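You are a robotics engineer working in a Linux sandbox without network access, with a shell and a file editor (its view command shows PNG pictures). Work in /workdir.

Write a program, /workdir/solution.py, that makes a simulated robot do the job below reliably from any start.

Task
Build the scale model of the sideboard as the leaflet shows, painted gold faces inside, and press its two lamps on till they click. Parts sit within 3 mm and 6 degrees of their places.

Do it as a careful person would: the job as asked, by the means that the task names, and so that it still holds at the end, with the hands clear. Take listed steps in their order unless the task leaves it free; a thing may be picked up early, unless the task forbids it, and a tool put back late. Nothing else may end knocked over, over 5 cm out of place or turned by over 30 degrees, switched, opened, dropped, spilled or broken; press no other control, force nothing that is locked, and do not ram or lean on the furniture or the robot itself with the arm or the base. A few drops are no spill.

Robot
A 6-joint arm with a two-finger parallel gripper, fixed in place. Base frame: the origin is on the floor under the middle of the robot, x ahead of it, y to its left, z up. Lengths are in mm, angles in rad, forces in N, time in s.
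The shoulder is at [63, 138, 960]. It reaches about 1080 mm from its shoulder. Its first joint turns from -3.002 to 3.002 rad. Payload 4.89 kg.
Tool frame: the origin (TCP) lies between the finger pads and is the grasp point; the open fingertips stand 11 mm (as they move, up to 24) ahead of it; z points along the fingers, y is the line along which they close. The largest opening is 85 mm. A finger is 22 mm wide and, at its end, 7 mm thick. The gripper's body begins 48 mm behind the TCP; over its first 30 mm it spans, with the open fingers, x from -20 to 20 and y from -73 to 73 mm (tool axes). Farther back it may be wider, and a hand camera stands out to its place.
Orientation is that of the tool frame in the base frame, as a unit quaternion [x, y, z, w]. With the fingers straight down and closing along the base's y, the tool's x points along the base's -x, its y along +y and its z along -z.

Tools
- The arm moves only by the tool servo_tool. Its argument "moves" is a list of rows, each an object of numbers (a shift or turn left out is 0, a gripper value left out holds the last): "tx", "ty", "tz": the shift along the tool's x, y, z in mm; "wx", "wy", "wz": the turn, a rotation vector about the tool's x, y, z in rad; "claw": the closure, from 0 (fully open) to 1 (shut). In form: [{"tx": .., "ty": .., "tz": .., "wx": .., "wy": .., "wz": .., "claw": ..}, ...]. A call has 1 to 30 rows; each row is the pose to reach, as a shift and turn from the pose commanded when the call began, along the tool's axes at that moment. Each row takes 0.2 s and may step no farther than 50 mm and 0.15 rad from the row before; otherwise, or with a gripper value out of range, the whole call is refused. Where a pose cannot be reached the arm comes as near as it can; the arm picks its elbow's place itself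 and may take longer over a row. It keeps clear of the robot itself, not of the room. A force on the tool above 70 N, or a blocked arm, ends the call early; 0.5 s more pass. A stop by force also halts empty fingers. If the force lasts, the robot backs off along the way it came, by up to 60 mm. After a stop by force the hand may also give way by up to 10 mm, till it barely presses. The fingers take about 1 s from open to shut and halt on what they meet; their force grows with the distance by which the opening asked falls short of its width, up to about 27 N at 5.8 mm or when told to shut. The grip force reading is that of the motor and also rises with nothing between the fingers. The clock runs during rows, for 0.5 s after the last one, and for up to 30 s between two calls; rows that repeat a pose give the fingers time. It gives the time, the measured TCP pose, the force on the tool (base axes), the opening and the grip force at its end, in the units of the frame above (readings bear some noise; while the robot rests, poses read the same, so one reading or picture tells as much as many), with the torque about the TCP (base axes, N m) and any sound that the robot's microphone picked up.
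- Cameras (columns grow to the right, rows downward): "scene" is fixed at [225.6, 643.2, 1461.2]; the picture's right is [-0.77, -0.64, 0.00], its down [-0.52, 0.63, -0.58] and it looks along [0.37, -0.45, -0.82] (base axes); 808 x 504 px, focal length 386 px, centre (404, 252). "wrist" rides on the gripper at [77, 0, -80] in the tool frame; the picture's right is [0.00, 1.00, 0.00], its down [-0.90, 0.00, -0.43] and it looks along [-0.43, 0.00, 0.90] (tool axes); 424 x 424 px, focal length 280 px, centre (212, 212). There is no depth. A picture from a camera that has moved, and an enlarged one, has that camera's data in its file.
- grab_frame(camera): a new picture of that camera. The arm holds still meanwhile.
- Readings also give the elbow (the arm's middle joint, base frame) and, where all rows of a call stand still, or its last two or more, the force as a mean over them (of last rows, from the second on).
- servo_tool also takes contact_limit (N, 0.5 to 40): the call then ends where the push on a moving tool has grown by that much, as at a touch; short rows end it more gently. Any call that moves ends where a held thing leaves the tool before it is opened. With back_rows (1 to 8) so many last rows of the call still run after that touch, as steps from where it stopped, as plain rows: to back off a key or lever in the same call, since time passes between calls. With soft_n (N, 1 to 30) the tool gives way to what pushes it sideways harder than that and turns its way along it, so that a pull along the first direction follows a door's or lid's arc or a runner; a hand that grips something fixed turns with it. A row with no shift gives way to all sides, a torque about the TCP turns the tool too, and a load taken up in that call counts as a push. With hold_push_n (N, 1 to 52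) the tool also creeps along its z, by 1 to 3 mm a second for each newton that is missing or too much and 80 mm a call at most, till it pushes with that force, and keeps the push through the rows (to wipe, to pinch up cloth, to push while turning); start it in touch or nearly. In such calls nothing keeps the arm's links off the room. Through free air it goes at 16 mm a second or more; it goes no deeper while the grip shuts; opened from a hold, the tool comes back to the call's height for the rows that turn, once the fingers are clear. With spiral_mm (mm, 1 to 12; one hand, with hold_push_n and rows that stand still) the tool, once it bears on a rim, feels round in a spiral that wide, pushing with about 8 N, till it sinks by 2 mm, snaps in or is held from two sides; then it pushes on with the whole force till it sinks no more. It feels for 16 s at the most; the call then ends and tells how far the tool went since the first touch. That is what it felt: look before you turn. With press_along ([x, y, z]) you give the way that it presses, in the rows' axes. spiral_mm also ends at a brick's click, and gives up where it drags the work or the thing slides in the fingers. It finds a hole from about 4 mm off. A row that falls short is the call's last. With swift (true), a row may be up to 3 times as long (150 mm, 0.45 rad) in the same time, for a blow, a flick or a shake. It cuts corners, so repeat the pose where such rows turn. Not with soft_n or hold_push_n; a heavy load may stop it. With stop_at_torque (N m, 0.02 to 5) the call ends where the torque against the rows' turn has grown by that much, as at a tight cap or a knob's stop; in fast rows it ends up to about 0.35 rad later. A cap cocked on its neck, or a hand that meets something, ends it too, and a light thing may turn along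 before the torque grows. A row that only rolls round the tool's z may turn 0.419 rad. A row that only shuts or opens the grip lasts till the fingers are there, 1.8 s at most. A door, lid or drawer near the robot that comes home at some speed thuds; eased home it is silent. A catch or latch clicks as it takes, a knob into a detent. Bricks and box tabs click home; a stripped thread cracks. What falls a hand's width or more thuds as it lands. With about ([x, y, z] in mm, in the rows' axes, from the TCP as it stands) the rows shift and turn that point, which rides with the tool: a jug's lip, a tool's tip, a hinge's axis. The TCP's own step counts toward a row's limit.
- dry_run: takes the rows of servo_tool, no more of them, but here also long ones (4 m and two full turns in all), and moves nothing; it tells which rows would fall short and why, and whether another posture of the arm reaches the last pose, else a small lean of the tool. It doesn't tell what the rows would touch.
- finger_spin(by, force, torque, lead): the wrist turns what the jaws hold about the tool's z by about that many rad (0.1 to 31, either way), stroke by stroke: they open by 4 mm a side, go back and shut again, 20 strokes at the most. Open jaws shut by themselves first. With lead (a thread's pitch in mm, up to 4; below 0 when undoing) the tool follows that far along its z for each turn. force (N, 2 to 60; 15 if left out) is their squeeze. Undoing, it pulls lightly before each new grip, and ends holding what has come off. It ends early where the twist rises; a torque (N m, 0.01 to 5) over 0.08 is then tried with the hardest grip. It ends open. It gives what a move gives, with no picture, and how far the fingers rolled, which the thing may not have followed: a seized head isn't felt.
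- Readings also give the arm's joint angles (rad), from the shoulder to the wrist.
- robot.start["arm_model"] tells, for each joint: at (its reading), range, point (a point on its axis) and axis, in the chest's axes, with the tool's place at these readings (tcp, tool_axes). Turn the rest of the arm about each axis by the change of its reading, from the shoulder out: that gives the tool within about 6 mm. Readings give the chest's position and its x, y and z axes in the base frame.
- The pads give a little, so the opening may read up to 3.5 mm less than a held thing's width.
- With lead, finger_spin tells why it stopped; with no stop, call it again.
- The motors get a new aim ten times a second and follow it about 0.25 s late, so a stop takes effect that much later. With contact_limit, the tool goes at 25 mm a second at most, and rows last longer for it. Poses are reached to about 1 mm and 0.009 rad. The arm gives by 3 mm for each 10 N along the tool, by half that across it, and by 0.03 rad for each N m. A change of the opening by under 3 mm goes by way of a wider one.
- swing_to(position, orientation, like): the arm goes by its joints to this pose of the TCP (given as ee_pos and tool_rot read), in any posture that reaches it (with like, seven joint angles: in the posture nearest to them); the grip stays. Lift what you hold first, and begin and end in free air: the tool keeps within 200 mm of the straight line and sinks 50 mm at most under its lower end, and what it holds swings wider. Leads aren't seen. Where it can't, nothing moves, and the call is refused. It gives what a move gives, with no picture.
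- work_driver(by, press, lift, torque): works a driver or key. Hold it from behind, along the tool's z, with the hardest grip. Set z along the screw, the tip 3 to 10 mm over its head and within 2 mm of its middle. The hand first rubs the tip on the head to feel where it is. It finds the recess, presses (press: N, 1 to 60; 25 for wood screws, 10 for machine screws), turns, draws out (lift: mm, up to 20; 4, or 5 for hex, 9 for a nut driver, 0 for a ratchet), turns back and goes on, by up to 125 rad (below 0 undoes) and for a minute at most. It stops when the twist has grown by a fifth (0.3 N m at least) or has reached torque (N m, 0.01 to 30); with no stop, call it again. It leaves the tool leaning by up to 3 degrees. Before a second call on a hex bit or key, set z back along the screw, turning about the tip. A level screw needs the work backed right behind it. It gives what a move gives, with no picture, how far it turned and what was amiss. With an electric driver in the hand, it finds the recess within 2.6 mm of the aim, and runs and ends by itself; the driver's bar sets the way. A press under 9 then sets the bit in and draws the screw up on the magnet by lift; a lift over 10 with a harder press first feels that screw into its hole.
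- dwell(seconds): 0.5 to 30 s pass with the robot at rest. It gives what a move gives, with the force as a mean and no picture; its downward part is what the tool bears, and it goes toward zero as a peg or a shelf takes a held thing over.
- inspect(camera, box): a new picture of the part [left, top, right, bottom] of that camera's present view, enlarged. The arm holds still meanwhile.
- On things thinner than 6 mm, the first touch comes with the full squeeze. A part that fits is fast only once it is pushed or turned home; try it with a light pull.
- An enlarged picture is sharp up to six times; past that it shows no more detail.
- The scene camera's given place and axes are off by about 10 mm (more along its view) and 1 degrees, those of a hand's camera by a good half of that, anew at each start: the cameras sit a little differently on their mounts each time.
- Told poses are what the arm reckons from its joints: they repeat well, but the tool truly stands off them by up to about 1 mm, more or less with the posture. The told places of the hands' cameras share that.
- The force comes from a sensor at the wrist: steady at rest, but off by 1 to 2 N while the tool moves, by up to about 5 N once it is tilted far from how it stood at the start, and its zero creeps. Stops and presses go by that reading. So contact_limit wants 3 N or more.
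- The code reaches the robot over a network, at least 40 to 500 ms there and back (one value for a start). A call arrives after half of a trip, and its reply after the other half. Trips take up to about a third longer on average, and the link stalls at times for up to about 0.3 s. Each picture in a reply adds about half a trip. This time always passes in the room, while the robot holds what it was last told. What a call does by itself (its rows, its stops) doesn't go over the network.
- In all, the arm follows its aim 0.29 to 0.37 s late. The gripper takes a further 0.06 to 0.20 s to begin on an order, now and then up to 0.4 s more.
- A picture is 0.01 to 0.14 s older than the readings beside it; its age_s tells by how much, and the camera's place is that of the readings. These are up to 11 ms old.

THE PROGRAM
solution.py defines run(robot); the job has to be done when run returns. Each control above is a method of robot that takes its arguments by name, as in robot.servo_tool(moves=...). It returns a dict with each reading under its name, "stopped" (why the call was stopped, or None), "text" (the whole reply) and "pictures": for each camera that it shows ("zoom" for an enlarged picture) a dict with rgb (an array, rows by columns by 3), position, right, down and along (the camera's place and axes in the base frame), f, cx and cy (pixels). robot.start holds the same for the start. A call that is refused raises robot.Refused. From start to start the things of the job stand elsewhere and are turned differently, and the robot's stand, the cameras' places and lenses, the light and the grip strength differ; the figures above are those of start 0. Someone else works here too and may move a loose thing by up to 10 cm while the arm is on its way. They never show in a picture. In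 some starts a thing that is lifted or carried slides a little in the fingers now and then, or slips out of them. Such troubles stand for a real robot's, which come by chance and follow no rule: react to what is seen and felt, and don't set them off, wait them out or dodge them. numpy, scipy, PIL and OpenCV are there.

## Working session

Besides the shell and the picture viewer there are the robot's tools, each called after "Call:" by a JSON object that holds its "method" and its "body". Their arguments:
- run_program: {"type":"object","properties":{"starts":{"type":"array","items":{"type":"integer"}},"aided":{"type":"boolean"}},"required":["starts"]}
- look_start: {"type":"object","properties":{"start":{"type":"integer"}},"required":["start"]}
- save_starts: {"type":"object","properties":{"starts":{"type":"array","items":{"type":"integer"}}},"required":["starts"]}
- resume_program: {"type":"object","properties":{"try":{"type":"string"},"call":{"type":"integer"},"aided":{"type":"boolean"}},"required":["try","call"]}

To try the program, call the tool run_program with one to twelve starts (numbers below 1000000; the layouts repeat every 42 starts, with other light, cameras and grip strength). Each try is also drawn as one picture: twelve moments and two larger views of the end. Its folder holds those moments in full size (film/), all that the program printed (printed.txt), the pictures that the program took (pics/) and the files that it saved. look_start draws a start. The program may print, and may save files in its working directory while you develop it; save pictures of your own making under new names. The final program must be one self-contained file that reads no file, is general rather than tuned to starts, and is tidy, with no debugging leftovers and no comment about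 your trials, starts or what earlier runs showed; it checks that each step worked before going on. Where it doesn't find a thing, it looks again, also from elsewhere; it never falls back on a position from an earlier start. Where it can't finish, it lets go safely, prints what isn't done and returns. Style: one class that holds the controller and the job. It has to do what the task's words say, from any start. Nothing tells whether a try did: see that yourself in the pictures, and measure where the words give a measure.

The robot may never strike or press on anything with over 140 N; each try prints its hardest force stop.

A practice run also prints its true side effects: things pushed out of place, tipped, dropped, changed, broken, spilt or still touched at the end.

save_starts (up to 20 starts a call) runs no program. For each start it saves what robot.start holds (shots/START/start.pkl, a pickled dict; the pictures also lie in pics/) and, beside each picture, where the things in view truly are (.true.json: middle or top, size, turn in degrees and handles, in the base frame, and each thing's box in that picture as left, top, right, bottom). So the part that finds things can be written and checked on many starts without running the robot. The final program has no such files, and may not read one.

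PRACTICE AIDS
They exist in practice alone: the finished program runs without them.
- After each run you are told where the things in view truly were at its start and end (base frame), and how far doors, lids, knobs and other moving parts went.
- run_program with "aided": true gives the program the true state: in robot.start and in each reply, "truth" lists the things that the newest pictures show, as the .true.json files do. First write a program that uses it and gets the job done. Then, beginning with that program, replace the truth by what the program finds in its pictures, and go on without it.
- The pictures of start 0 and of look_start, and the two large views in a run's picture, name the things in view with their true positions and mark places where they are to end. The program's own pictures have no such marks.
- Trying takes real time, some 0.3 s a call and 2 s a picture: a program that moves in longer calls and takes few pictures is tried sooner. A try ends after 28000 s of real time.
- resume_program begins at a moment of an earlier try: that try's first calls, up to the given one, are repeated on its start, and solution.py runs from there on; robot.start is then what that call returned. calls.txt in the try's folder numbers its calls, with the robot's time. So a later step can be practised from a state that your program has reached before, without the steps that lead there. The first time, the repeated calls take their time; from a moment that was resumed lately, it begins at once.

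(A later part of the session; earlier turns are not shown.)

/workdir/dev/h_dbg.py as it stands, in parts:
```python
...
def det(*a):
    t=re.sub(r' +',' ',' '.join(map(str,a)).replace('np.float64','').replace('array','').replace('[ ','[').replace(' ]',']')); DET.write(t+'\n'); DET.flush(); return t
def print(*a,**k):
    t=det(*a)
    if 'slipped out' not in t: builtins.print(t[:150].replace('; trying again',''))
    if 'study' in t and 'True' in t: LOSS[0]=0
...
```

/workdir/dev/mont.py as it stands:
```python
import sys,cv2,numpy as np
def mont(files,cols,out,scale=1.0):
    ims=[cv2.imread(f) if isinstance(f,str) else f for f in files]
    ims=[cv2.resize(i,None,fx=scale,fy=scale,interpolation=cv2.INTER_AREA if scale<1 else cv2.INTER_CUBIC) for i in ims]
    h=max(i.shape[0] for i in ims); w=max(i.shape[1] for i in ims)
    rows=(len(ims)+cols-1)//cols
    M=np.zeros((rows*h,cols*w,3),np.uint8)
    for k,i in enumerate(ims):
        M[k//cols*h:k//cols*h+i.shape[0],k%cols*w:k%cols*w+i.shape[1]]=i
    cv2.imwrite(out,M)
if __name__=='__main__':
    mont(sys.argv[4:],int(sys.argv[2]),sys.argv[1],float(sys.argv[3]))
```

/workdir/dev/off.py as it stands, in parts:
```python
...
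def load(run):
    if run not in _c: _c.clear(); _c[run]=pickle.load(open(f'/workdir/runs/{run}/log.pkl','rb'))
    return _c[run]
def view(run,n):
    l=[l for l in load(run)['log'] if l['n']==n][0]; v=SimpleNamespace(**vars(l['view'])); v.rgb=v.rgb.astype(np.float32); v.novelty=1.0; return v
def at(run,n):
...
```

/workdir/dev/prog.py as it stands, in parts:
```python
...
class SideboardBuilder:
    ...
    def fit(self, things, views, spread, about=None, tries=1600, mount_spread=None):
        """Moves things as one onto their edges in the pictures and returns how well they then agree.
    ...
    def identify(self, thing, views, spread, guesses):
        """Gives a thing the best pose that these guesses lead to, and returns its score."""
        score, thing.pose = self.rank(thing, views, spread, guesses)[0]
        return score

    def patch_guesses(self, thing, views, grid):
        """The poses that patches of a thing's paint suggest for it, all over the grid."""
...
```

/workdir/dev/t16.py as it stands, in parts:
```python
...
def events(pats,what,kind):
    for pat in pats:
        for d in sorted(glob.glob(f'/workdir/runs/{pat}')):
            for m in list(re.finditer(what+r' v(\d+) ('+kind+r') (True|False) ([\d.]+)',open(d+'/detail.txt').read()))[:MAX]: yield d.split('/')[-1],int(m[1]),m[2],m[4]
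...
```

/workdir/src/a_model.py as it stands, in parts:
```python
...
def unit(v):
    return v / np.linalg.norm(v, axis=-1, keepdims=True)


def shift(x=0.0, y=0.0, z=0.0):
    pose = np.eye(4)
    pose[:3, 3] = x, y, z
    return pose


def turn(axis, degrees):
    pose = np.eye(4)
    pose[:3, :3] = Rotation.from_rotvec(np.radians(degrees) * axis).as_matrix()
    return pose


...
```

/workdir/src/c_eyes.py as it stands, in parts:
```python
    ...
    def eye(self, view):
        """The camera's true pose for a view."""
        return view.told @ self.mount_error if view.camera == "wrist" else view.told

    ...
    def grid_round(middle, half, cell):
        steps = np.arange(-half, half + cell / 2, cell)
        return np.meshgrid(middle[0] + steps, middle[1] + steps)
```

Call:
{"method": "run_program", "body": {"starts": [84,85,86,87,94,95], "aided": true}}

```text
start 84: the program ran to its end; ended at 965 s after 511 calls; force stops 0; side effects: none; picture: runs/038_start84/film.png
truly, at the start (base frame, mm): model end panel middle [861.0, 313.0, 782.0], turned 45.0 degrees; model end panel middle [949.0, 225.0, 782.0], turned -135.0 degrees; model divider middle [813.0, 355.0, 747.0], turned -136.0 degrees; model shelf middle [786.0, 212.0, 757.0], turned 41.0 degrees; model shelf middle [849.0, 148.0, 757.0], turned 45.0 degrees; long model panel middle [732.0, 506.0, 782.0], turned -45.0 degrees; left-hand model door middle [470.0, 625.0, 782.0], turned -45.0 degrees; left-hand model door middle [480.0, 728.0, 782.0], turned -45.0 degrees; right-hand model door middle [399.0, 696.0, 782.0], turned -45.0 degrees; right-hand model door middle [547.0, 660.0, 782.0], turned -45.0 degrees; model top middle [586.0, 254.0, 751.0], turned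 -45.0 degrees; model lamp middle [390.0, 470.0, 784.0], turned 8.0 degrees; model lamp middle [455.0, 518.0, 784.0], turned 138.0 degrees; model base middle [640.0, 414.0, 766.0], turned -45.0 degrees
truly, at the end (base frame, mm): model end panel middle [553.0, 500.0, 818.0], turned -135.0 degrees; long model panel middle [659.0, 432.0, 818.0], turned -45.0 degrees; left-hand model door middle [551.0, 461.0, 818.0], turned -45.0 degrees; left-hand model door middle [642.0, 370.0, 818.0], turned -45.0 degrees; right-hand model door middle [687.0, 324.0, 818.0], turned -45.0 degrees; right-hand model door middle [597.0, 416.0, 818.0], turned -45.0 degrees; model top middle [640.0, 413.0, 856.0], turned -45.0 degrees; model lamp middle [575.0, 478.0, 904.0], turned 117.0 degrees; model lamp middle [705.0, 348.0, 904.0], turned 112.0 degrees; model base middle [639.0, 413.0, 766.0], turned -45.0 degrees; leaflet middle [804.0, 630.0, 873.0], turned -42.0 degrees
 home divider #80 False [-0.1 0.3 9.9 -0. 0.2 0.3]
 seated end panel v51 False [0.21, 0.09] [0.2 -0.1 0.7] true-est [2.8 0.7 6.4] tilt 15/1 t 315.0
 seated end panel v55 False [0.21, 0.12] [0.3 -0.1 0.5] true-est [2.6 0.8 6.4] tilt 15/0 t 345.9
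 study v58 end panel False 0.36 [125.1 -3.5 59.5 90.5 11.4] true-est [1.4 2. -0.8] tilt 15/11
 review #210
the back panel does not go in
 regrip #323
The sideboard is built.
JUDGE 0.0 0.9 1.1 0.9 1.5 0.7 0.2 0.4 0.9 0.8 1.1 0.9 1.1
t 965.1 cpu 167 calls 511 pics 178

start 85: the program ran to its end; ended at 825 s after 362 calls; force stops 0; side effects: none; picture: runs/038_start85/film.png
truly, at the start (base frame, mm): model end panel middle [861.0, 242.0, 782.0], turned 45.0 degrees; model end panel middle [949.0, 154.0, 782.0], turned -135.0 degrees; model divider middle [678.0, 70.0, 747.0], turned 27.0 degrees; model shelf middle [789.0, 138.0, 757.0], turned 45.0 degrees; model shelf middle [858.0, 79.0, 757.0], turned 45.0 degrees; long model panel middle [732.0, 435.0, 782.0], turned -45.0 degrees; left-hand model door middle [470.0, 554.0, 782.0], turned -45.0 degrees; left-hand model door middle [480.0, 657.0, 782.0], turned -45.0 degrees; right-hand model door middle [399.0, 625.0, 782.0], turned -45.0 degrees; right-hand model door middle [547.0, 590.0, 782.0], turned -45.0 degrees; model top middle [548.0, 218.0, 751.0], turned -39.0 degrees; model lamp middle [544.0, 659.0, 784.0], turned -84.0 degrees; model lamp middle [342.0, 587.0, 784.0], turned -67.0 degrees
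truly, at the end (base frame, mm): model end panel middle [553.0, 430.0, 818.0], turned -135.0 degrees; long model panel middle [660.0, 362.0, 818.0], turned -45.0 degrees; left-hand model door middle [551.0, 391.0, 818.0], turned -45.0 degrees; left-hand model door middle [643.0, 300.0, 818.0], turned -45.0 degrees; right-hand model door middle [688.0, 255.0, 818.0], turned -45.0 degrees; right-hand model door middle [597.0, 346.0, 818.0], turned -45.0 degrees; model top middle [639.0, 343.0, 857.0], turned -45.0 degrees; model lamp middle [704.0, 278.0, 904.0], turned -157.0 degrees; model lamp middle [574.0, 408.0, 904.0], turned -66.0 degrees; model base middle [640.0, 343.0, 766.0], turned -45.0 degrees
The sideboard is built.
JUDGE 0.0 0.1 0.1 2.2 1.5 0.7 0.8 0.4 0.4 0.2 1.8 1.1 0.9
t 823.8 cpu 76 calls 362 pics 127

start 86: the program ran to its end; ended at 971 s after 449 calls; force stops 0; side effects: none; picture: runs/038_start86/film.png
truly, at the start (base frame, mm): model end panel middle [755.0, 278.0, 782.0], turned 45.0 degrees; model end panel middle [843.0, 189.0, 782.0], turned -135.0 degrees; model divider middle [707.0, 301.0, 758.0], turned 36.0 degrees; model shelf middle [680.0, 181.0, 757.0], turned 45.0 degrees; model shelf middle [743.0, 112.0, 757.0], turned 48.0 degrees; long model panel middle [626.0, 470.0, 782.0], turned -45.0 degrees; left-hand model door middle [363.0, 590.0, 782.0], turned -45.0 degrees; left-hand model door middle [374.0, 692.0, 782.0], turned -45.0 degrees; right-hand model door middle [293.0, 660.0, 782.0], turned -45.0 degrees; right-hand model door middle [441.0, 625.0, 782.0], turned -45.0 degrees; model top middle [400.0, 296.0, 751.0], turned -47.0 degrees; model lamp middle [349.0, 526.0, 784.0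], turned 90.0 degrees; model lamp middle [543.0, 625.0, 784.0], turned -67.0 degrees
truly, at the end (base frame, mm): model end panel middle [620.0, 291.0, 818.0], turned 45.0 degrees; left-hand model door middle [446.0, 426.0, 818.0], turned -45.0 degrees; left-hand model door middle [536.0, 335.0, 818.0], turned -45.0 degrees; right-hand model door middle [582.0, 290.0, 818.0], turned -45.0 degrees; right-hand model door middle [491.0, 381.0, 818.0], turned -45.0 degrees; model top middle [533.0, 378.0, 857.0], turned -45.0 degrees; model lamp middle [469.0, 444.0, 904.0], turned 91.0 degrees; model lamp middle [598.0, 313.0, 904.0], turned -68.0 degrees; model base middle [534.0, 378.0, 766.0], turned -45.0 degrees
 LOST #217 left door w5 at [-96. -35. 98.]
 study v79 left door True 0.60 [-97.5 -40.1 25.8 -0.1 0.4] true-est [-0. -0.2 0.5] tilt 0/0
 review #314
The sideboard is built.
JUDGE 0.0 0.1 0.9 1.6 0.7 0.9 0.2 0.7 0.4 0.2 1.8 1.1 0.9
t 970.9 cpu 122 calls 449 pics 143

start 87: the program ran to its end; ended at 964 s after 384 calls; force stops 0; side effects: none; picture: runs/038_start87/film.png
truly, at the start (base frame, mm): model end panel middle [790.0, 242.0, 782.0], turned 45.0 degrees; model end panel middle [879.0, 154.0, 782.0], turned -135.0 degrees; model divider middle [895.0, 305.0, 747.0], turned 29.0 degrees; model shelf middle [712.0, 146.0, 757.0], turned 43.0 degrees; model shelf middle [778.0, 78.0, 757.0], turned 45.0 degrees; long model panel middle [661.0, 435.0, 782.0], turned -45.0 degrees; left-hand model door middle [399.0, 554.0, 782.0], turned -45.0 degrees; left-hand model door middle [409.0, 657.0, 782.0], turned -45.0 degrees; right-hand model door middle [328.0, 625.0, 782.0], turned -45.0 degrees; right-hand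 model door middle [477.0, 590.0, 782.0], turned -45.0 degrees; model top middle [451.0, 234.0, 751.0], turned -43.0 degrees; model lamp middle [313.0, 446.0, 784.0], turned 40.0 degrees; model lamp middle [523.0, 612.0, 784.0], turned 176.0 degrees; model base middle [569.0, 343.0, 766.0], turned -45.0 degrees
truly, at the end (base frame, mm): model end panel middle [482.0, 430.0, 818.0], turned -135.0 degrees; long model panel middle [589.0, 363.0, 818.0], turned -45.0 degrees; left-hand model door middle [481.0, 391.0, 818.0], turned -45.0 degrees; left-hand model door middle [572.0, 300.0, 818.0], turned -45.0 degrees; right-hand model door middle [617.0, 255.0, 818.0], turned -45.0 degrees; right-hand model door middle [526.0, 345.0, 818.0], turned -45.0 degrees; model top middle [569.0, 343.0, 856.0], turned -45.0 degrees; model lamp middle [504.0, 408.0, 904.0], turned 37.0 degrees; model lamp middle [634.0, 277.0, 904.0], turned 178.0 degrees; model base middle [569.0, 343.0, 766.0], turned -45.0 degrees
The sideboard is built.
JUDGE 1.0 0.1 1.1 0.9 2.2 0.9 0.2 0.4 0.7 0.2 0.5 0.9 0.1
t 963.0 cpu 88 calls 384 pics 135

start 94: the program ran to its end; ended at 58 s after 20 calls; force stops 0; side effects: none; picture: runs/038_start94/film.png
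truly, at the start (base frame, mm): model end panel middle [790.0, 384.0, 782.0], turned 45.0 degrees; model end panel middle [879.0, 295.0, 782.0], turned -135.0 degrees; model divider middle [872.0, 409.0, 747.0], turned 124.0 degrees; model shelf middle [714.0, 283.0, 757.0], turned 45.0 degrees; model shelf middle [777.0, 225.0, 757.0], turned 50.0 degrees; long model panel middle [661.0, 576.0, 782.0], turned -45.0 degrees; left-hand model door middle [399.0, 696.0, 782.0], turned -45.0 degrees; left-hand model door middle [409.0, 798.0, 782.0], turned -45.0 degrees; right-hand model door middle [328.0, 767.0, 782.0], turned -45.0 degrees; right-hand model door middle [477.0, 731.0, 782.0], turned -45.0 degrees; model top middle [493.0, 357.0, 751.0], turned 145.0 degrees; model lamp middle [233.0, 593.0, 784.0], turned -108.0 degrees; model lamp middle [375.0, 501.0, 784.0], turned -42.0 degrees
truly, at the end (base frame, mm): model end panel middle [790.0, 384.0, 782.0], turned 45.0 degrees; model end panel middle [879.0, 295.0, 782.0], turned -135.0 degrees; model divider middle [872.0, 409.0, 747.0], turned 124.0 degrees; model shelf middle [714.0, 283.0, 757.0], turned 45.0 degrees; model shelf middle [777.0, 225.0, 757.0], turned 50.0 degrees; long model panel middle [661.0, 576.0, 782.0], turned -45.0 degrees; left-hand model door middle [399.0, 696.0, 782.0], turned -45.0 degrees; left-hand model door middle [409.0, 798.0, 782.0], turned -45.0 degrees; right-hand model door middle [328.0, 767.0, 782.0], turned -45.0 degrees; right-hand model door middle [477.0, 731.0, 782.0], turned -45.0 degrees; model top middle [493.0, 357.0, 751.0], turned 145.0 degrees; model lamp middle [233.0, 593.0, 784.0], turned -108.0 degrees; model lamp middle [375.0, 501.0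, 784.0], turned -42.0 degrees
Stopped: the base is not to be seen. Not done: divider, end panel, end panel, shelf, shelf, back panel, left door, left door, right door, right door, 
t 57.8 cpu 8 calls 20 pics 8

start 95: the program ran to its end; ended at 736 s after 367 calls; force stops 0; side effects: none; picture: runs/038_start95/film.png
truly, at the start (base frame, mm): model end panel middle [896.0, 348.0, 782.0], turned 45.0 degrees; model end panel middle [985.0, 260.0, 782.0], turned -135.0 degrees; model divider middle [726.0, 153.0, 747.0], turned 88.0 degrees; model shelf middle [820.0, 247.0, 757.0], turned 45.0 degrees; model shelf middle [884.0, 184.0, 757.0], turned 45.0 degrees; long model panel middle [767.0, 541.0, 782.0], turned -45.0 degrees; left-hand model door middle [505.0, 660.0, 782.0], turned -45.0 degrees; left-hand model door middle [515.0, 763.0, 782.0], turned -45.0 degrees; right-hand model door middle [434.0, 731.0, 782.0], turned -45.0 degrees; right-hand model door middle [583.0, 696.0, 782.0], turned -45.0 degrees; model top middle [544.0, 393.0, 751.0], turned -29.0 degrees; model lamp middle [343.0, 706.0, 784.0], turned 171.0 degrees; model lamp middle [514.0, 840.0, 784.0], turned 32.0 degrees; model base middle [675.0, 449.0, 766.0], turned -45.0 degrees
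truly, at the end (base frame, mm): model end panel middle [588.0, 536.0, 818.0], turned -135.0 degrees; long model panel middle [695.0, 468.0, 818.0], turned -45.0 degrees; left-hand model door middle [587.0, 497.0, 818.0], turned -45.0 degrees; left-hand model door middle [677.0, 406.0, 818.0], turned -45.0 degrees; right-hand model door middle [723.0, 361.0, 818.0], turned -45.0 degrees; right-hand model door middle [632.0, 452.0, 818.0], turned -45.0 degrees; model top middle [675.0, 450.0, 856.0], turned -45.0 degrees; model lamp middle [610.0, 515.0, 904.0], turned 106.0 degrees; model lamp middle [740.0, 384.0, 904.0], turned -29.0 degrees; model base middle [675.0, 449.0, 766.0], turned -45.0 degrees
The sideboard is built.
JUDGE 0.0 0.1 0.1 0.7 0.7 0.7 0.2 0.7 0.4 0.2 1.1 0.1 0.9
t 735.2 cpu 76 calls 367 pics 131
```

```bash
cd /workdir
cat runs/038_start94/detail.txt | cut -c1-120; ls runs/038_start94/pics | grep png | head; python3 dev/mont.py /tmp/m.png 4 0.7 $(ls runs/038_start94/pics/*wrist*.png | head -4); grep -v "^ base\|^ id\|^ pre\|^ touch\|^ felt" runs/038_start84/detail.txt | cut -c1-130 | sed -n '/^end panel/,/seated back/p' | sed -n '9,100p' | grep -v "shelf" | head -70
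```

```text
Stopped: the base is not to be seen. Not done: divider, end panel, end panel, shelf, shelf, back panel, left door, left 
t 57.8 cpu 8 calls 20 pics 8
000_scene.png
000_wrist.png
004_wrist.png
006_wrist.png
009_wrist.png
011_wrist.png
014_wrist.png
018_wrist.png
022_wrist.png
027_wrist.png
 grasp v48 #129 0.69 [-1.1 5.8 -0.1] true-est [-1.8 1. -0.4] tilt 1/0
 grasp v50 #132 0.51 [-1.1 6. -0.1] true-est [-1.7 0.5 0.1] tilt 1/0
 home end panel #134 True [0.9 -0.1 4.2 0.1 -0.3 -1.]
 seated end panel v51 False [0.21, 0.09] [0.2 -0.1 0.7] true-est [2.8 0.7 6.4] tilt 15/1 t 315.0
 study v54 end panel True 0.61 [125.4 -4.3 58.6 89.2 15.] true-est [0. 0.5 0.6] tilt 15/15
 seated end panel v55 False [0.21, 0.12] [0.3 -0.1 0.5] true-est [2.6 0.8 6.4] tilt 15/0 t 345.9
 study v58 end panel False 0.36 [125.1 -3.5 59.5 90.5 11.4] true-est [1.4 2. -0.8] tilt 15/11
 rummage v62 end panel True 0.41 [125.6 -4.2 58.1 89.1 14.8] true-est [-0.3 0.8 1.] tilt 15/15
 study v65 end panel True 0.65 [125.5 -4.1 58.3 89. 15.] true-est [-0.2 0.8 0.8] tilt 15/15
end panel #172 (5, ([0. , 0. , 64.4]), (-0.97), 0.0, 'base')
 grasp v68 #179 0.63 [0.2 -0.6 0.] true-est [-1. 0.1 0.6] tilt 15/15
 grasp v69 #182 0.70 [0.2 -1. 0.] true-est [-0.7 0.5 0.6] tilt 0/0
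 grasp v71 #185 0.64 [0.2 -1. 0.] true-est [-0.5 1.1 -0.2] tilt 0/0
 home end panel #186 True [0.6 -0.6 -0.5 -0.1 -0.2 -0.]
 seated end panel v72 True [0.74, 0.75] [0.4 -0.2 0.5] true-est [-0.5 0.6 0.5] tilt 0/0 t 473.0
 review #210
 grasp v75 #217 0.76 [-0.7 0.1 0.] true-est [-0.3 -0.1 2.] tilt 0/0
 grasp v76 #221 0.82 [-0.4 -0.5 0.3] true-est [-1. -0.6 0.6] tilt 18/18
 grasp v78 #224 0.81 [-0.4 -0.5 0.3] true-est [-1.1 -0.5 0.8] tilt 18/18
 grasp v82 #248 0.76 [-0.6 -0.1 0.] true-est [-0.7 0.2 2.5] tilt 0/0
 grasp v83 #251 0.84 [-0.1 -1.3 0.4] true-est [-0.8 -0.4 0.6] tilt 19/18
 grasp v85 #254 0.83 [-0.1 -1.2 0.4] true-est [-1.7 -0.5 1.1] tilt 18/18
 grasp v86 #256 0.84 [-0.1 -1.2 0.4] true-est [-0.7 -0.4 1.3] tilt 18/18
 grasp v87 #258 0.86 [-0.1 -1.2 0.4] true-est [-1.2 -0.8 1.3] tilt 18/18
back panel #274 (5, ([25.4, 0. , 63.6]), (-0.94), 2.5, 'base')
 grasp v91 #282 0.64 [0.3 0. 0.] true-est [-0.3 0.7 0.4] tilt 0/0
 grasp v92 #285 0.75 [0.4 -0.2 0.] true-est [1.9 0.4 -4.4] tilt 4/0
 grasp v94 #288 0.54 [0.4 -0.2 0.] true-est [1.8 0.5 -4.6] tilt 4/0
 grasp v95 #291 0.52 [3.2 -8. 0.] true-est [ 1.9 -0. -11.9] tilt 4/0
 grasp v96 #293 0.42 [3.2 -7.9 0.] true-est [ 2.1 -0. -12.2] tilt 4/0
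 grasp v97 #297 0.43 [3.2 -7.8 0.] true-est [ 2. -0.4 -12.1] tilt 4/1
 grasp v98 #299 0.47 [3.1 -7.5 0.] true-est [ 1.9 -0.3 -11.5] tilt 4/0
 grasp v99 #303 0.44 [3. -7.4 0.] true-est [ 1.5 0.3 -12.3] tilt 4/1
 grasp v100 #305 0.56 [3. -7.4 0.] true-est [ 1.5 0.7 -12.] tilt 4/1
 grasp v101 #307 0.61 [0.5 -0.3 0.] true-est [1.9 0.5 -4.1] tilt 4/0
 grasp v102 #311 0.68 [3.3 -8.2 0.] true-est [ 1.8 -0.4 -13.3] tilt 5/1
 grasp v103 #313 0.52 [3.1 -7.6 0.] true-est [ 1.7 -0.2 -12.4] tilt 5/0
the back panel does not go in; trying again
 grasp v104 #322 0.75 [-0.1 -0. -0.] true-est [0.6 1.2 -0.3] tilt 2/1
 regrip #323
back panel #323 (5, ([25.4, 0. , 63.6]), (-0.94), 2.5, 'base')
 grasp v105 #325 0.75 [-0.1 0. -0.] true-est [0.2 0.4 -0.4] tilt 0/0
 grasp v107 #328 0.70 [-0.2 0.3 -0.] true-est [-0.2 0.6 -0.] tilt 0/0
 grasp v108 #330 0.61 [-0.3 0.5 -0.] true-est [0.4 1.1 0.5] tilt 0/0
 grasp v109 #332 0.59 [-0.3 0.5 -0.] true-est [0.3 -0.1 -0.1] tilt 0/0
 grasp v110 #334 0.63 [-0.3 0.6 -0.] true-est [0.6 0.2 0.7] tilt 0/0
 home back panel #335 True [-0.2 0.3 -0.4 0.3 0.1 -0.1]
 seated back panel v111 True [0.72, 0.73] [0. 0. 0.5] true-est [-0. 1. 0.2] tilt 0/0 t 709.1
```

View /tmp/m.png

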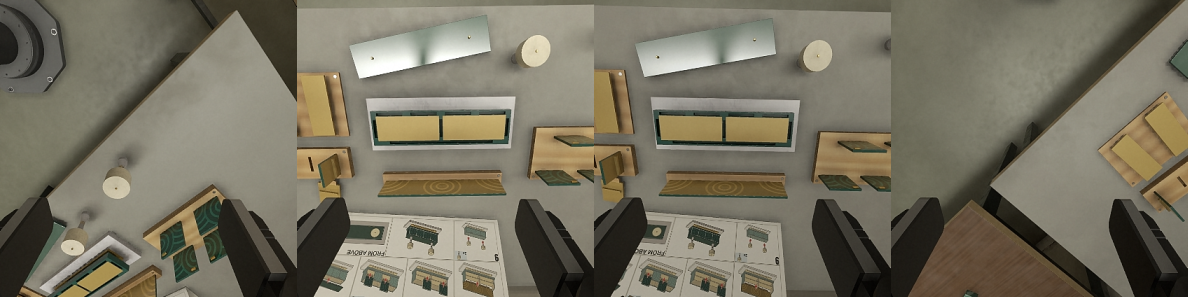

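```bash
cd /workdir; cat > dev/t24.py <<'E'
from off import *
import sys,glob
for pat in sys.argv[1:]:
  for d in sorted(glob.glob(f'/workdir/runs/{pat}')):
    run=d.split('/')[-1]; L=load(run); out=[]
    for l in L['log']:
        if len(l['state']['things'])>1: break
        b,v=at(run,l['n']); eye=(v.told@turn(X,8)); place=eye[:3,3]+eye[:3,2]*(740-eye[2,3])/eye[2,2]
        base=SimpleNamespace(kind='base',pose=np.eye(4),dead_ends=[])
        g=b.patch_guesses(base,[v],b.grid_round(place,330,4))
        r=[]
        for spread in ((15,15,15,.01,.01,4),(15,15,30,.01,.01,4),(15,15,30,1.5,1.5,4)):
            r.append(round(b.identify(base,[v],spread,g),2))
        t=[t for t in l.get('truth') or [] if 'base' in t['name']]
        out.append((*r,int(np.linalg.norm(base.pose[:2,3]-t[0]['centre'][:2])) if t else None,int(base.pose[2,3])))
    print(run,out,flush=True)
E
cd dev; (python3 t24.py '038*' '037*' > /tmp/a.txt 2>&1 & python3 t24.py '036*' '032*' '029*' > /tmp/b.txt 2>&1; wait); cat /tmp/a.txt /tmp/b.txt | sed 's/np.float64//g' | cut -c1-330
```

```text
038_start84 [(0.91, 0.91, 0.9, 11, 730)]
038_start85 [(0.93, 0.93, 0.94, 8, 733)]
038_start86 [(0.91, 0.91, 0.91, 5, 736)]
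038_start87 [(0.91, 0.91, 0.89, 7, 726)]
038_start94 [(0.57, 0.94, 0.94, 8, 755), (0.57, 0.9, 0.91, 9, 755), (0.38, 0.4, 0.41, None, 737), (0.65, 0.89, 0.89, 8, 754), (0.69, 0.88, 0.88, 10, 755), (0.21, 0.26, 0.27, None, 748), (0.06, 0.06, 0.06, None, 695), (0.16, 0.16, 0.15, None, 713)]
038_start95 [(0.92, 0.92, 0.92, 1, 738)]
037_start54 [(0.89, 0.89, 0.88, 12, 737)]
037_start56 [(0.91, 0.91, 0.91, 2, 739)]
037_start59 [(0.93, 0.93, 0.93, 2, 746)]
037_start60 [(0.93, 0.93, 0.93, 4, 739)]
037_start61 [(0.92, 0.92, 0.92, 5, 748)]
037_start92 [(0.91, 0.91, 0.93, 7, 745)]
036_start56 [(0.91, 0.91, 0.91, 2, 739)]
036_start57 [(0.94, 0.94, 0.94, 3, 741)]
036_start58 [(0.92, 0.92, 0.93, 12, 730)]
036_start60 [(0.94, 0.94, 0.94, 4, 740)]
032_start50 [(0.95, 0.95, 0.94, 1, 739)]
032_start51 [(0.87, 0.88, 0.88, 5, 740)]
032_start52 [(0.93, 0.93, 0.93, 4, 733)]
032_start53 [(0.94, 0.94, 0.94, 5, 740)]
029_start46 [(0.89, 0.93, 0.93, 2, 751)]
029_start47 [(0.93, 0.93, 0.94, 5, 736)]
029_start48 [(0.9, 0.91, 0.91, 5, 732)]
029_start49 [(0.94, 0.94, 0.94, 3, 743)]
```

```bash
cd /workdir; grep -h "^mount" runs/03[2-8]*/detail.txt runs/029*/detail.txt | cut -c1-45 | sort -u | tr '\n' ';' | sed 's/mount //g' | cut -c1-900; cat > dev/t25.py <<'E'
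from off import *
import sys,time
rng=np.random.default_rng(0)
for run in sys.argv[1:]:
    L=load(run); k=[l['n'] for l in L['log'] if len(l['state']['things'])==2][:6]
    b,_=at(run,k[0]); start=b.base.pose; res={}
    for n in k:
        v=view(run,n); b.base.pose=start; s0=b.fit([b.base],[v],(20,20,20,1.5,1.5,2),tries=4000); good=b.base.pose
        for name,spread,tries in (('20/4000',(20,20,20,1.5,1.5,2),4000),('35/12000',(35,35,35,1.5,1.5,2),12000),('35/24000',(35,35,35,1.5,1.5,2),24000)):
            for mag in (0,20,30):
                b.base.pose=shift(*unit(rng.normal(size=3)*[1,1,.6])*mag)@(start if mag==0 else good); t=time.time()
                s=b.fit([b.base],[v],spread,tries=tries); res.setdefault((name,mag),[]).append(s>0.6 and s>s0-0.07)
    print(run,{k:int(sum(r)) for k,r in res.items()},round(time.time()-t,1),flush=True)
E
cd dev; (python3 t25.py 038_start84 038_start85 038_start87 037_start61 > /tmp/a.txt 2>&1 & python3 t25.py 036_start58 032_start51 029_start46 038_start95 > /tmp/b.txt 2>&1; wait); echo; cat /tmp/a.txt /tmp/b.txt
```

```text
[ 0. 1.4 -12.3 0.6 -0.1 -0.] base [569.;[-0.3 -2.5 -6. -0.1 -0.2 0.2] base [569;[-0.4 1.6 2.4 -0.1 -0. 0.5] base [604.7;[-0.4 1.9 -6.3 0.4 0.5 0.2] base [640.9;[-0.6 -0.3 12.1 0.4 -0.2 -0.7] base [60;[-0.8 7. 4. 0.5 0.4 -0.6] base [533.7 4;[-1.2 9.5 -4.4 -0.4 0.2 -0.5] base [532;[-1.3 5.3 -1.2 -0.1 0.2 0.4] base [534.;[-11.7 1. -0.9 -0.1 -0.1 0.5] base [604;[-2.1 0.8 1.5 -0.2 0.3 -0.3] base [675.;[-2.1 0.8 1.6 -0.2 0.3 -0.3] base [675.;[-2.6 -4.7 -8.4 0.4 0.2 -0.8] base [639;[-3.1 -0.1 9.8 -0. -0.3 0.4] base [569.;[0.1 -1.3 7.4 0.2 -0.4 -0.] base [639.9;[1. -3. 0.3 0.4 -0.3 0.4] base [674.5 4;[2.1 -2.3 4.7 0.2 -1. -0.] base [498.8 ;[2.3 -5.3 2.8 -0. -0.1 -0.3] base [497.;[2.3 3.8 0.9 0.1 0.1 -0.7] base [605.4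 ;[2.5 3.5 1.3 0. 0. -0.7] base [605.4 51;[2.8 -2.9 -0.2 -0.3 -0.3 0.3] base [674;[3.1 1. -2.8 0.4 0.2 0.1] base [533.1 3;[4.4 -1.1 -0.8 -0.1 -0.3 -0.3] base [49;[6.9 -3. -9.8 -0.3 0

038_start84 {('20/4000', 0): 6, ('20/4000', 20): 6, ('20/4000', 30): 3, ('35/12000', 0): 6, ('35/12000', 20): 6, ('35/12000', 30): 6, ('35/24000', 0): 6, ('35/24000', 20): 6, ('35/24000', 30): 6} 0.5
038_start85 {('20/4000', 0): 6, ('20/4000', 20): 6, ('20/4000', 30): 2, ('35/12000', 0): 6, ('35/12000', 20): 6, ('35/12000', 30): 6, ('35/24000', 0): 6, ('35/24000', 20): 6, ('35/24000', 30): 6} 0.5
038_start87 {('20/4000', 0): 6, ('20/4000', 20): 6, ('20/4000', 30): 3, ('35/12000', 0): 6, ('35/12000', 20): 6, ('35/12000', 30): 6, ('35/24000', 0): 6, ('35/24000', 20): 6, ('35/24000', 30): 6} 0.4
037_start61 {('20/4000', 0): 6, ('20/4000', 20): 6, ('20/4000', 30): 3, ('35/12000', 0): 6, ('35/12000', 20): 6, ('35/12000', 30): 6, ('35/24000', 0): 6, ('35/24000', 20): 6, ('35/24000', 30): 6} 0.4
036_start58 {('20/4000', 0): 6, ('20/4000', 20): 6, ('20/4000', 30): 1, ('35/12000', 0): 6, ('35/12000', 20): 6, ('35/12000', 30): 6, ('35/24000', 0): 6, ('35/24000', 20): 6, ('35/24000', 30): 6} 0.5
032_start51 {('20/4000', 0): 6, ('20/4000', 20): 6, ('20/4000', 30): 3, ('35/12000', 0): 6, ('35/12000', 20): 6, ('35/12000', 30): 6, ('35/24000', 0): 6, ('35/24000', 20): 6, ('35/24000', 30): 6} 0.5
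029_start46 {('20/4000', 0): 6, ('20/4000', 20): 6, ('20/4000', 30): 2, ('35/12000', 0): 6, ('35/12000', 20): 6, ('35/12000', 30): 6, ('35/24000', 0): 6, ('35/24000', 20): 6, ('35/24000', 30): 6} 0.5
038_start95 {('20/4000', 0): 6, ('20/4000', 20): 6, ('20/4000', 30): 2, ('35/12000', 0): 6, ('35/12000', 20): 6, ('35/12000', 30): 6, ('35/24000', 0): 6, ('35/24000', 20): 6, ('35/24000', 30): 6} 0.4
```

```bash
cd /workdir && ls && wc -l src/*.py && cat src/e_survey.py
```

```text
dev
pics
runs
shots
solution.py
src
start0
   331 src/a_model.py
   253 src/b_arm.py
   211 src/c_eyes.py
   165 src/d_fit.py
   162 src/e_survey.py
   171 src/f_find.py
   126 src/g_plan.py
   345 src/h_hands.py
   113 src/i_job.py
  1877 total
    # ------------------------------------------------------------------ the first look round

    def calibrate(self, views):
        """Finds how the hand camera really sits on its mount, from views of the base."""
        start, corners = self.base.pose, np.array(LINES["base"])[:, 0]
        sights = []
        for view in views:
            self.base.pose = start
            if self.fit([self.base], [view], (20, 20, 20, 1.5, 1.5, 2), tries=4000) > 0.6:
                sights.append((view, self.project(view, self.eye(view), apply(self.base.pose, corners))))
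        if len(sights) < 4:
            raise Trouble("the base is not seen clearly enough")

        def misses(values):
            self.base.pose = start @ shift(*values[:3]) @ turn(Z, values[3])
            self.mount_error = from_twist(values[4:] / [1, 1, 1, 200, 200, 200])
            return np.ravel([self.project(view, self.eye(view), apply(self.base.pose, corners)) - pixels
                             for view, pixels in sights])

        misses(least_squares(misses, np.zeros(10), loss="soft_l1").x)
        score = self.fit([self.base], views, (3, 3, 3, 0.01, 0.01, 1), tries=0, mount_spread=(3, 3, 3, 1, 1, 1))
        self.bench.pose = shift(z=self.base.pose[2, 3])
        return score

    @staticmethod
    def lookalikes(kind, pose):
        """A pose and those others that could be mistaken for it."""
        if kind not in PANELS:
            return [pose]
        return [pose @ shift(z=PANEL_HEIGHT / 2) @ turn(Z, spin) @ turn(Y, roll) @ shift(z=-PANEL_HEIGHT / 2)
                for roll in range(0, 360, 180 if kind == "back panel" else 90)
                for spin in ((0,) if kind == "divider" else (0, 180))]

    def plausibility(self, thing, views):
        """1 for a part in plain sight that rests on something; less if it is hidden, floats or sinks in."""
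        if thing.kind not in PAINTS:
            return 1.0
        boxes, shape = self.boxes_of(self.others(thing)), SHAPES[thing.kind]
        core = self.skin([(shape[0][0], shape[0][1] - 2.5)], 2.5)
        sunk = 2.5 - self.distance(apply(thing.pose, core), boxes, 5.0).min()
        afloat = self.distance(apply(thing.pose, self.skin(shape, 5)), boxes).min()
        shown = np.mean([len(self.seen_edges(view, thing)[0]) for view in views])
        return min(1.0, np.sqrt(shown / 150)) / (1 + max((sunk - 2) / 2.5, (afloat - 3) / 4, 0) ** 2)

    def rank(self, thing, views, spread, guesses):
        """Fits a thing from each guess. Returns the scores for edges, paint and place with the poses, the best first.

        A place where the fingers have found nothing to work on ranks lower than its score.
        """
        ranking = [(0.0, 0.0, thing.pose)]
        for thing.pose, tries in itertools.product(guesses, (0, 4800)):
            score = self.fit([thing], views, spread, tries=tries) * (0.3 + 0.7 * self.likeness(thing, views))
            score *= self.plausibility(thing, views)
            tried = sum(np.linalg.norm(self.middle(thing) - place) < 12 for place in thing.dead_ends)
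            ranking.append((score / (1 + 0.3 * tried), score, thing.pose))
        return [row[1:] for row in sorted(ranking, key=lambda row: -row[0])]

    def identify(self, thing, views, spread, guesses):
        """Gives a thing the best pose that these guesses lead to, and returns its score."""
        score, thing.pose = self.rank(thing, views, spread, guesses)[0]
        return score

    def patch_guesses(self, thing, views, grid):
        """The poses that patches of a thing's paint suggest for it, all over the grid."""
        known = [other for other in self.others(thing, self.bench) if other.kind not in RACKS or thing.kind in RACKS]
        guesses = []
        for paint, length, breadth, height, pose in PATCHES[thing.kind]:
            plan = self.plan_view(views, paint, grid, height, known)
            for patch in self.match_patch(plan, grid, length, breadth, 3):
                if patch[:3, 1] @ self.outward(patch[:3, 3]) < 0:
                    patch = patch @ turn(Z, 180)
                guesses += [shift(z=self.bench.pose[2, 3] + height) @ patch @ turn(Z, yaw) @ pose
                            for yaw in ((0, 180) if thing.kind in PANELS else (0,))]
        return guesses

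    def search(self, thing, views, grid, spread):
        return self.identify(thing, views, spread, self.patch_guesses(thing, views, grid))

    def find_leaflet(self, views):
        """Finds the leaflet, which leans behind the model, by its outline."""
        guesses = [self.base.pose @ shift(x, y) @ turn(Z, yaw)
                   for x in (-180, -60, 60, 180) for y in (190, 270) for yaw in (-14, 0, 14)]
        leaflet = self.add("leaflet", guesses[0])
        best = [pose for _, pose in self.rank(leaflet, views, (70, 50, 1, 1, 0.5, 9), guesses)[:3]]
        self.identify(leaflet, views, (40, 25, 1, 1, 0.5, 4), 2 * best)

    def look_down(self, target, heading=None, tilt=10):
        """A wide picture from high above the bench."""
        self.go_to_see(target, 435 / np.cos(np.radians(tilt)), heading, tilt, floor=320)
        return self.shoot()

    def find_base(self):
        """Finds the base from high above: first where the fixed camera suggests, then all along the bench."""
        scene = self.make_view(self.robot.start["pictures"]["scene"], "scene")
        grid = self.grid_round(SHOULDER + 200 * X, 900, 5)
        paint, length, breadth, height, _ = PATCHES["base"][0]
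        hints = self.match_patch(self.plan_view([scene], paint, grid, height), grid, length, breadth, 2)
        places = [hint[:3, 3] for hint in hints] + [apply(turn(Z, yaw), 700 * X) for yaw in (0, 30, 60, -30, 90, -60)]
        base = SimpleNamespace(kind="base", pose=np.eye(4), dead_ends=[])
        for place in places:
            place = np.r_[place[:2], BENCH_HEIGHT]
            try:
                view = self.look_down(place)
            except Trouble:
                continue
            if self.search(base, [view], self.grid_round(place, 330, 4), (15, 15, 15, 0.01, 0.01, 4)) > 0.7:
                self.base = self.add("base", base.pose)
                return view
        raise Trouble("the base is not to be seen")

    def survey(self):
        """Finds the base, calibrates the hand camera on it and maps the rest of the bench."""
        self.bench.pose = shift(z=BENCH_HEIGHT - 20)
        self.set_width(OPEN)
        views = [self.find_base()]
        origin, close = self.base.pose, []
        for swing, tilt in ((0, 8), (85, 28), (85, -2), (0, 45), (-85, -2), (-85, 28)):
            self.go_to_see(self.middle(self.base), 260, apply(turn(Z, swing), origin[:3, 1]), tilt, floor=170)
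            close.append(self.shoot())
        self.calibrate(close)
        self.built = [self.base]
        origin = self.base.pose
        for x, y, tilt in ((280, -20, 10), (280, 220, 32), (0, 220, 32), (-320, 220, 32), (-320, -20, 10)):
            views.append(self.look_down(apply(origin, [x, y, 0]), origin[:3, 1], tilt))
        self.white["wrist"] = np.median([view.grey[:2] for view in views if self.colours(view) is not None], axis=0)
        grid = self.grid_round(origin[:3, 3], 580, 4)
        self.find_leaflet(views)
        for kind in RACKS:
            if self.search(self.add(kind, np.eye(4)), views, grid, (12, 12, 1, 0.1, 0.1, 5)) < 0.45:
                self.things.pop()
        for rack in self.of_kind(*RACK_SLOTS):
            self.read_rack(rack)
        for kind in ("shelf", "top", "lamp", "divider", "end panel", "back panel") + DOORS:
            while len(self.of_kind(kind)) < sum(step == kind for step, _ in STEPS):
                part = self.add(kind, origin)
                score = self.search(part, views, grid, ANY_WAY if kind in PANELS else (10, 10, 1.5, 1, 1, 7))
                part.sure, part.lost = score > 0.55 and kind not in PANELS, score < 0.15
        bare = np.nan_to_num(self.plan_view(views, "bare", grid, 0)).astype(np.float32)
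        free = cv2.blur(bare, (27, 27))[::8, ::8] > 0.96
        self.bare_spots = [np.array([x, y, origin[2, 3]]) for x, y in zip(*(g[::8, ::8][free] for g in grid))]

    def read_rack(self, rack):
        """Finds which panels stand in a rack's slots, and which way round."""
        kinds, places = RACK_SLOTS[rack.kind]
        views = []
        for swing in (-55, 55) if rack.kind == "end rack" else (0,):
            self.go_to_see(self.middle(rack) + 35 * Z, 250, apply(turn(Z, swing), self.base.pose[:3, 1]), 45)
            views.append(self.shoot())
        slots = [rack.pose @ shift(x, y, RACK) @ turn(Z, yaw) for x, y, yaw in places]
        panels = [self.add(kinds[0], slot) for slot in slots]
        readings = [{None: (0.35, slot)} for slot in slots]
        for part, slot, reading in zip(panels, slots, readings):
            for part.kind in sorted(set(kinds) - {None}):
                score = self.identify(part, views, (5, 3, 0.3, 0.3, 0.3, 2), [slot, slot @ turn(Z, 180)])
                reading[part.kind] = score, part.pose
        order = max(itertools.permutations(kinds), key=lambda row: sum(r[kind][0] for r, kind in zip(readings, row)))
        for part, kind, reading in zip(panels, order, readings):
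            part.kind = kind if reading[kind][0] > 0.35 else None
            part.pose, part.sure = reading[part.kind][1], True
            self.slots.append((rack, part.pose))
        self.things = [thing for thing in self.things if thing.kind]
```

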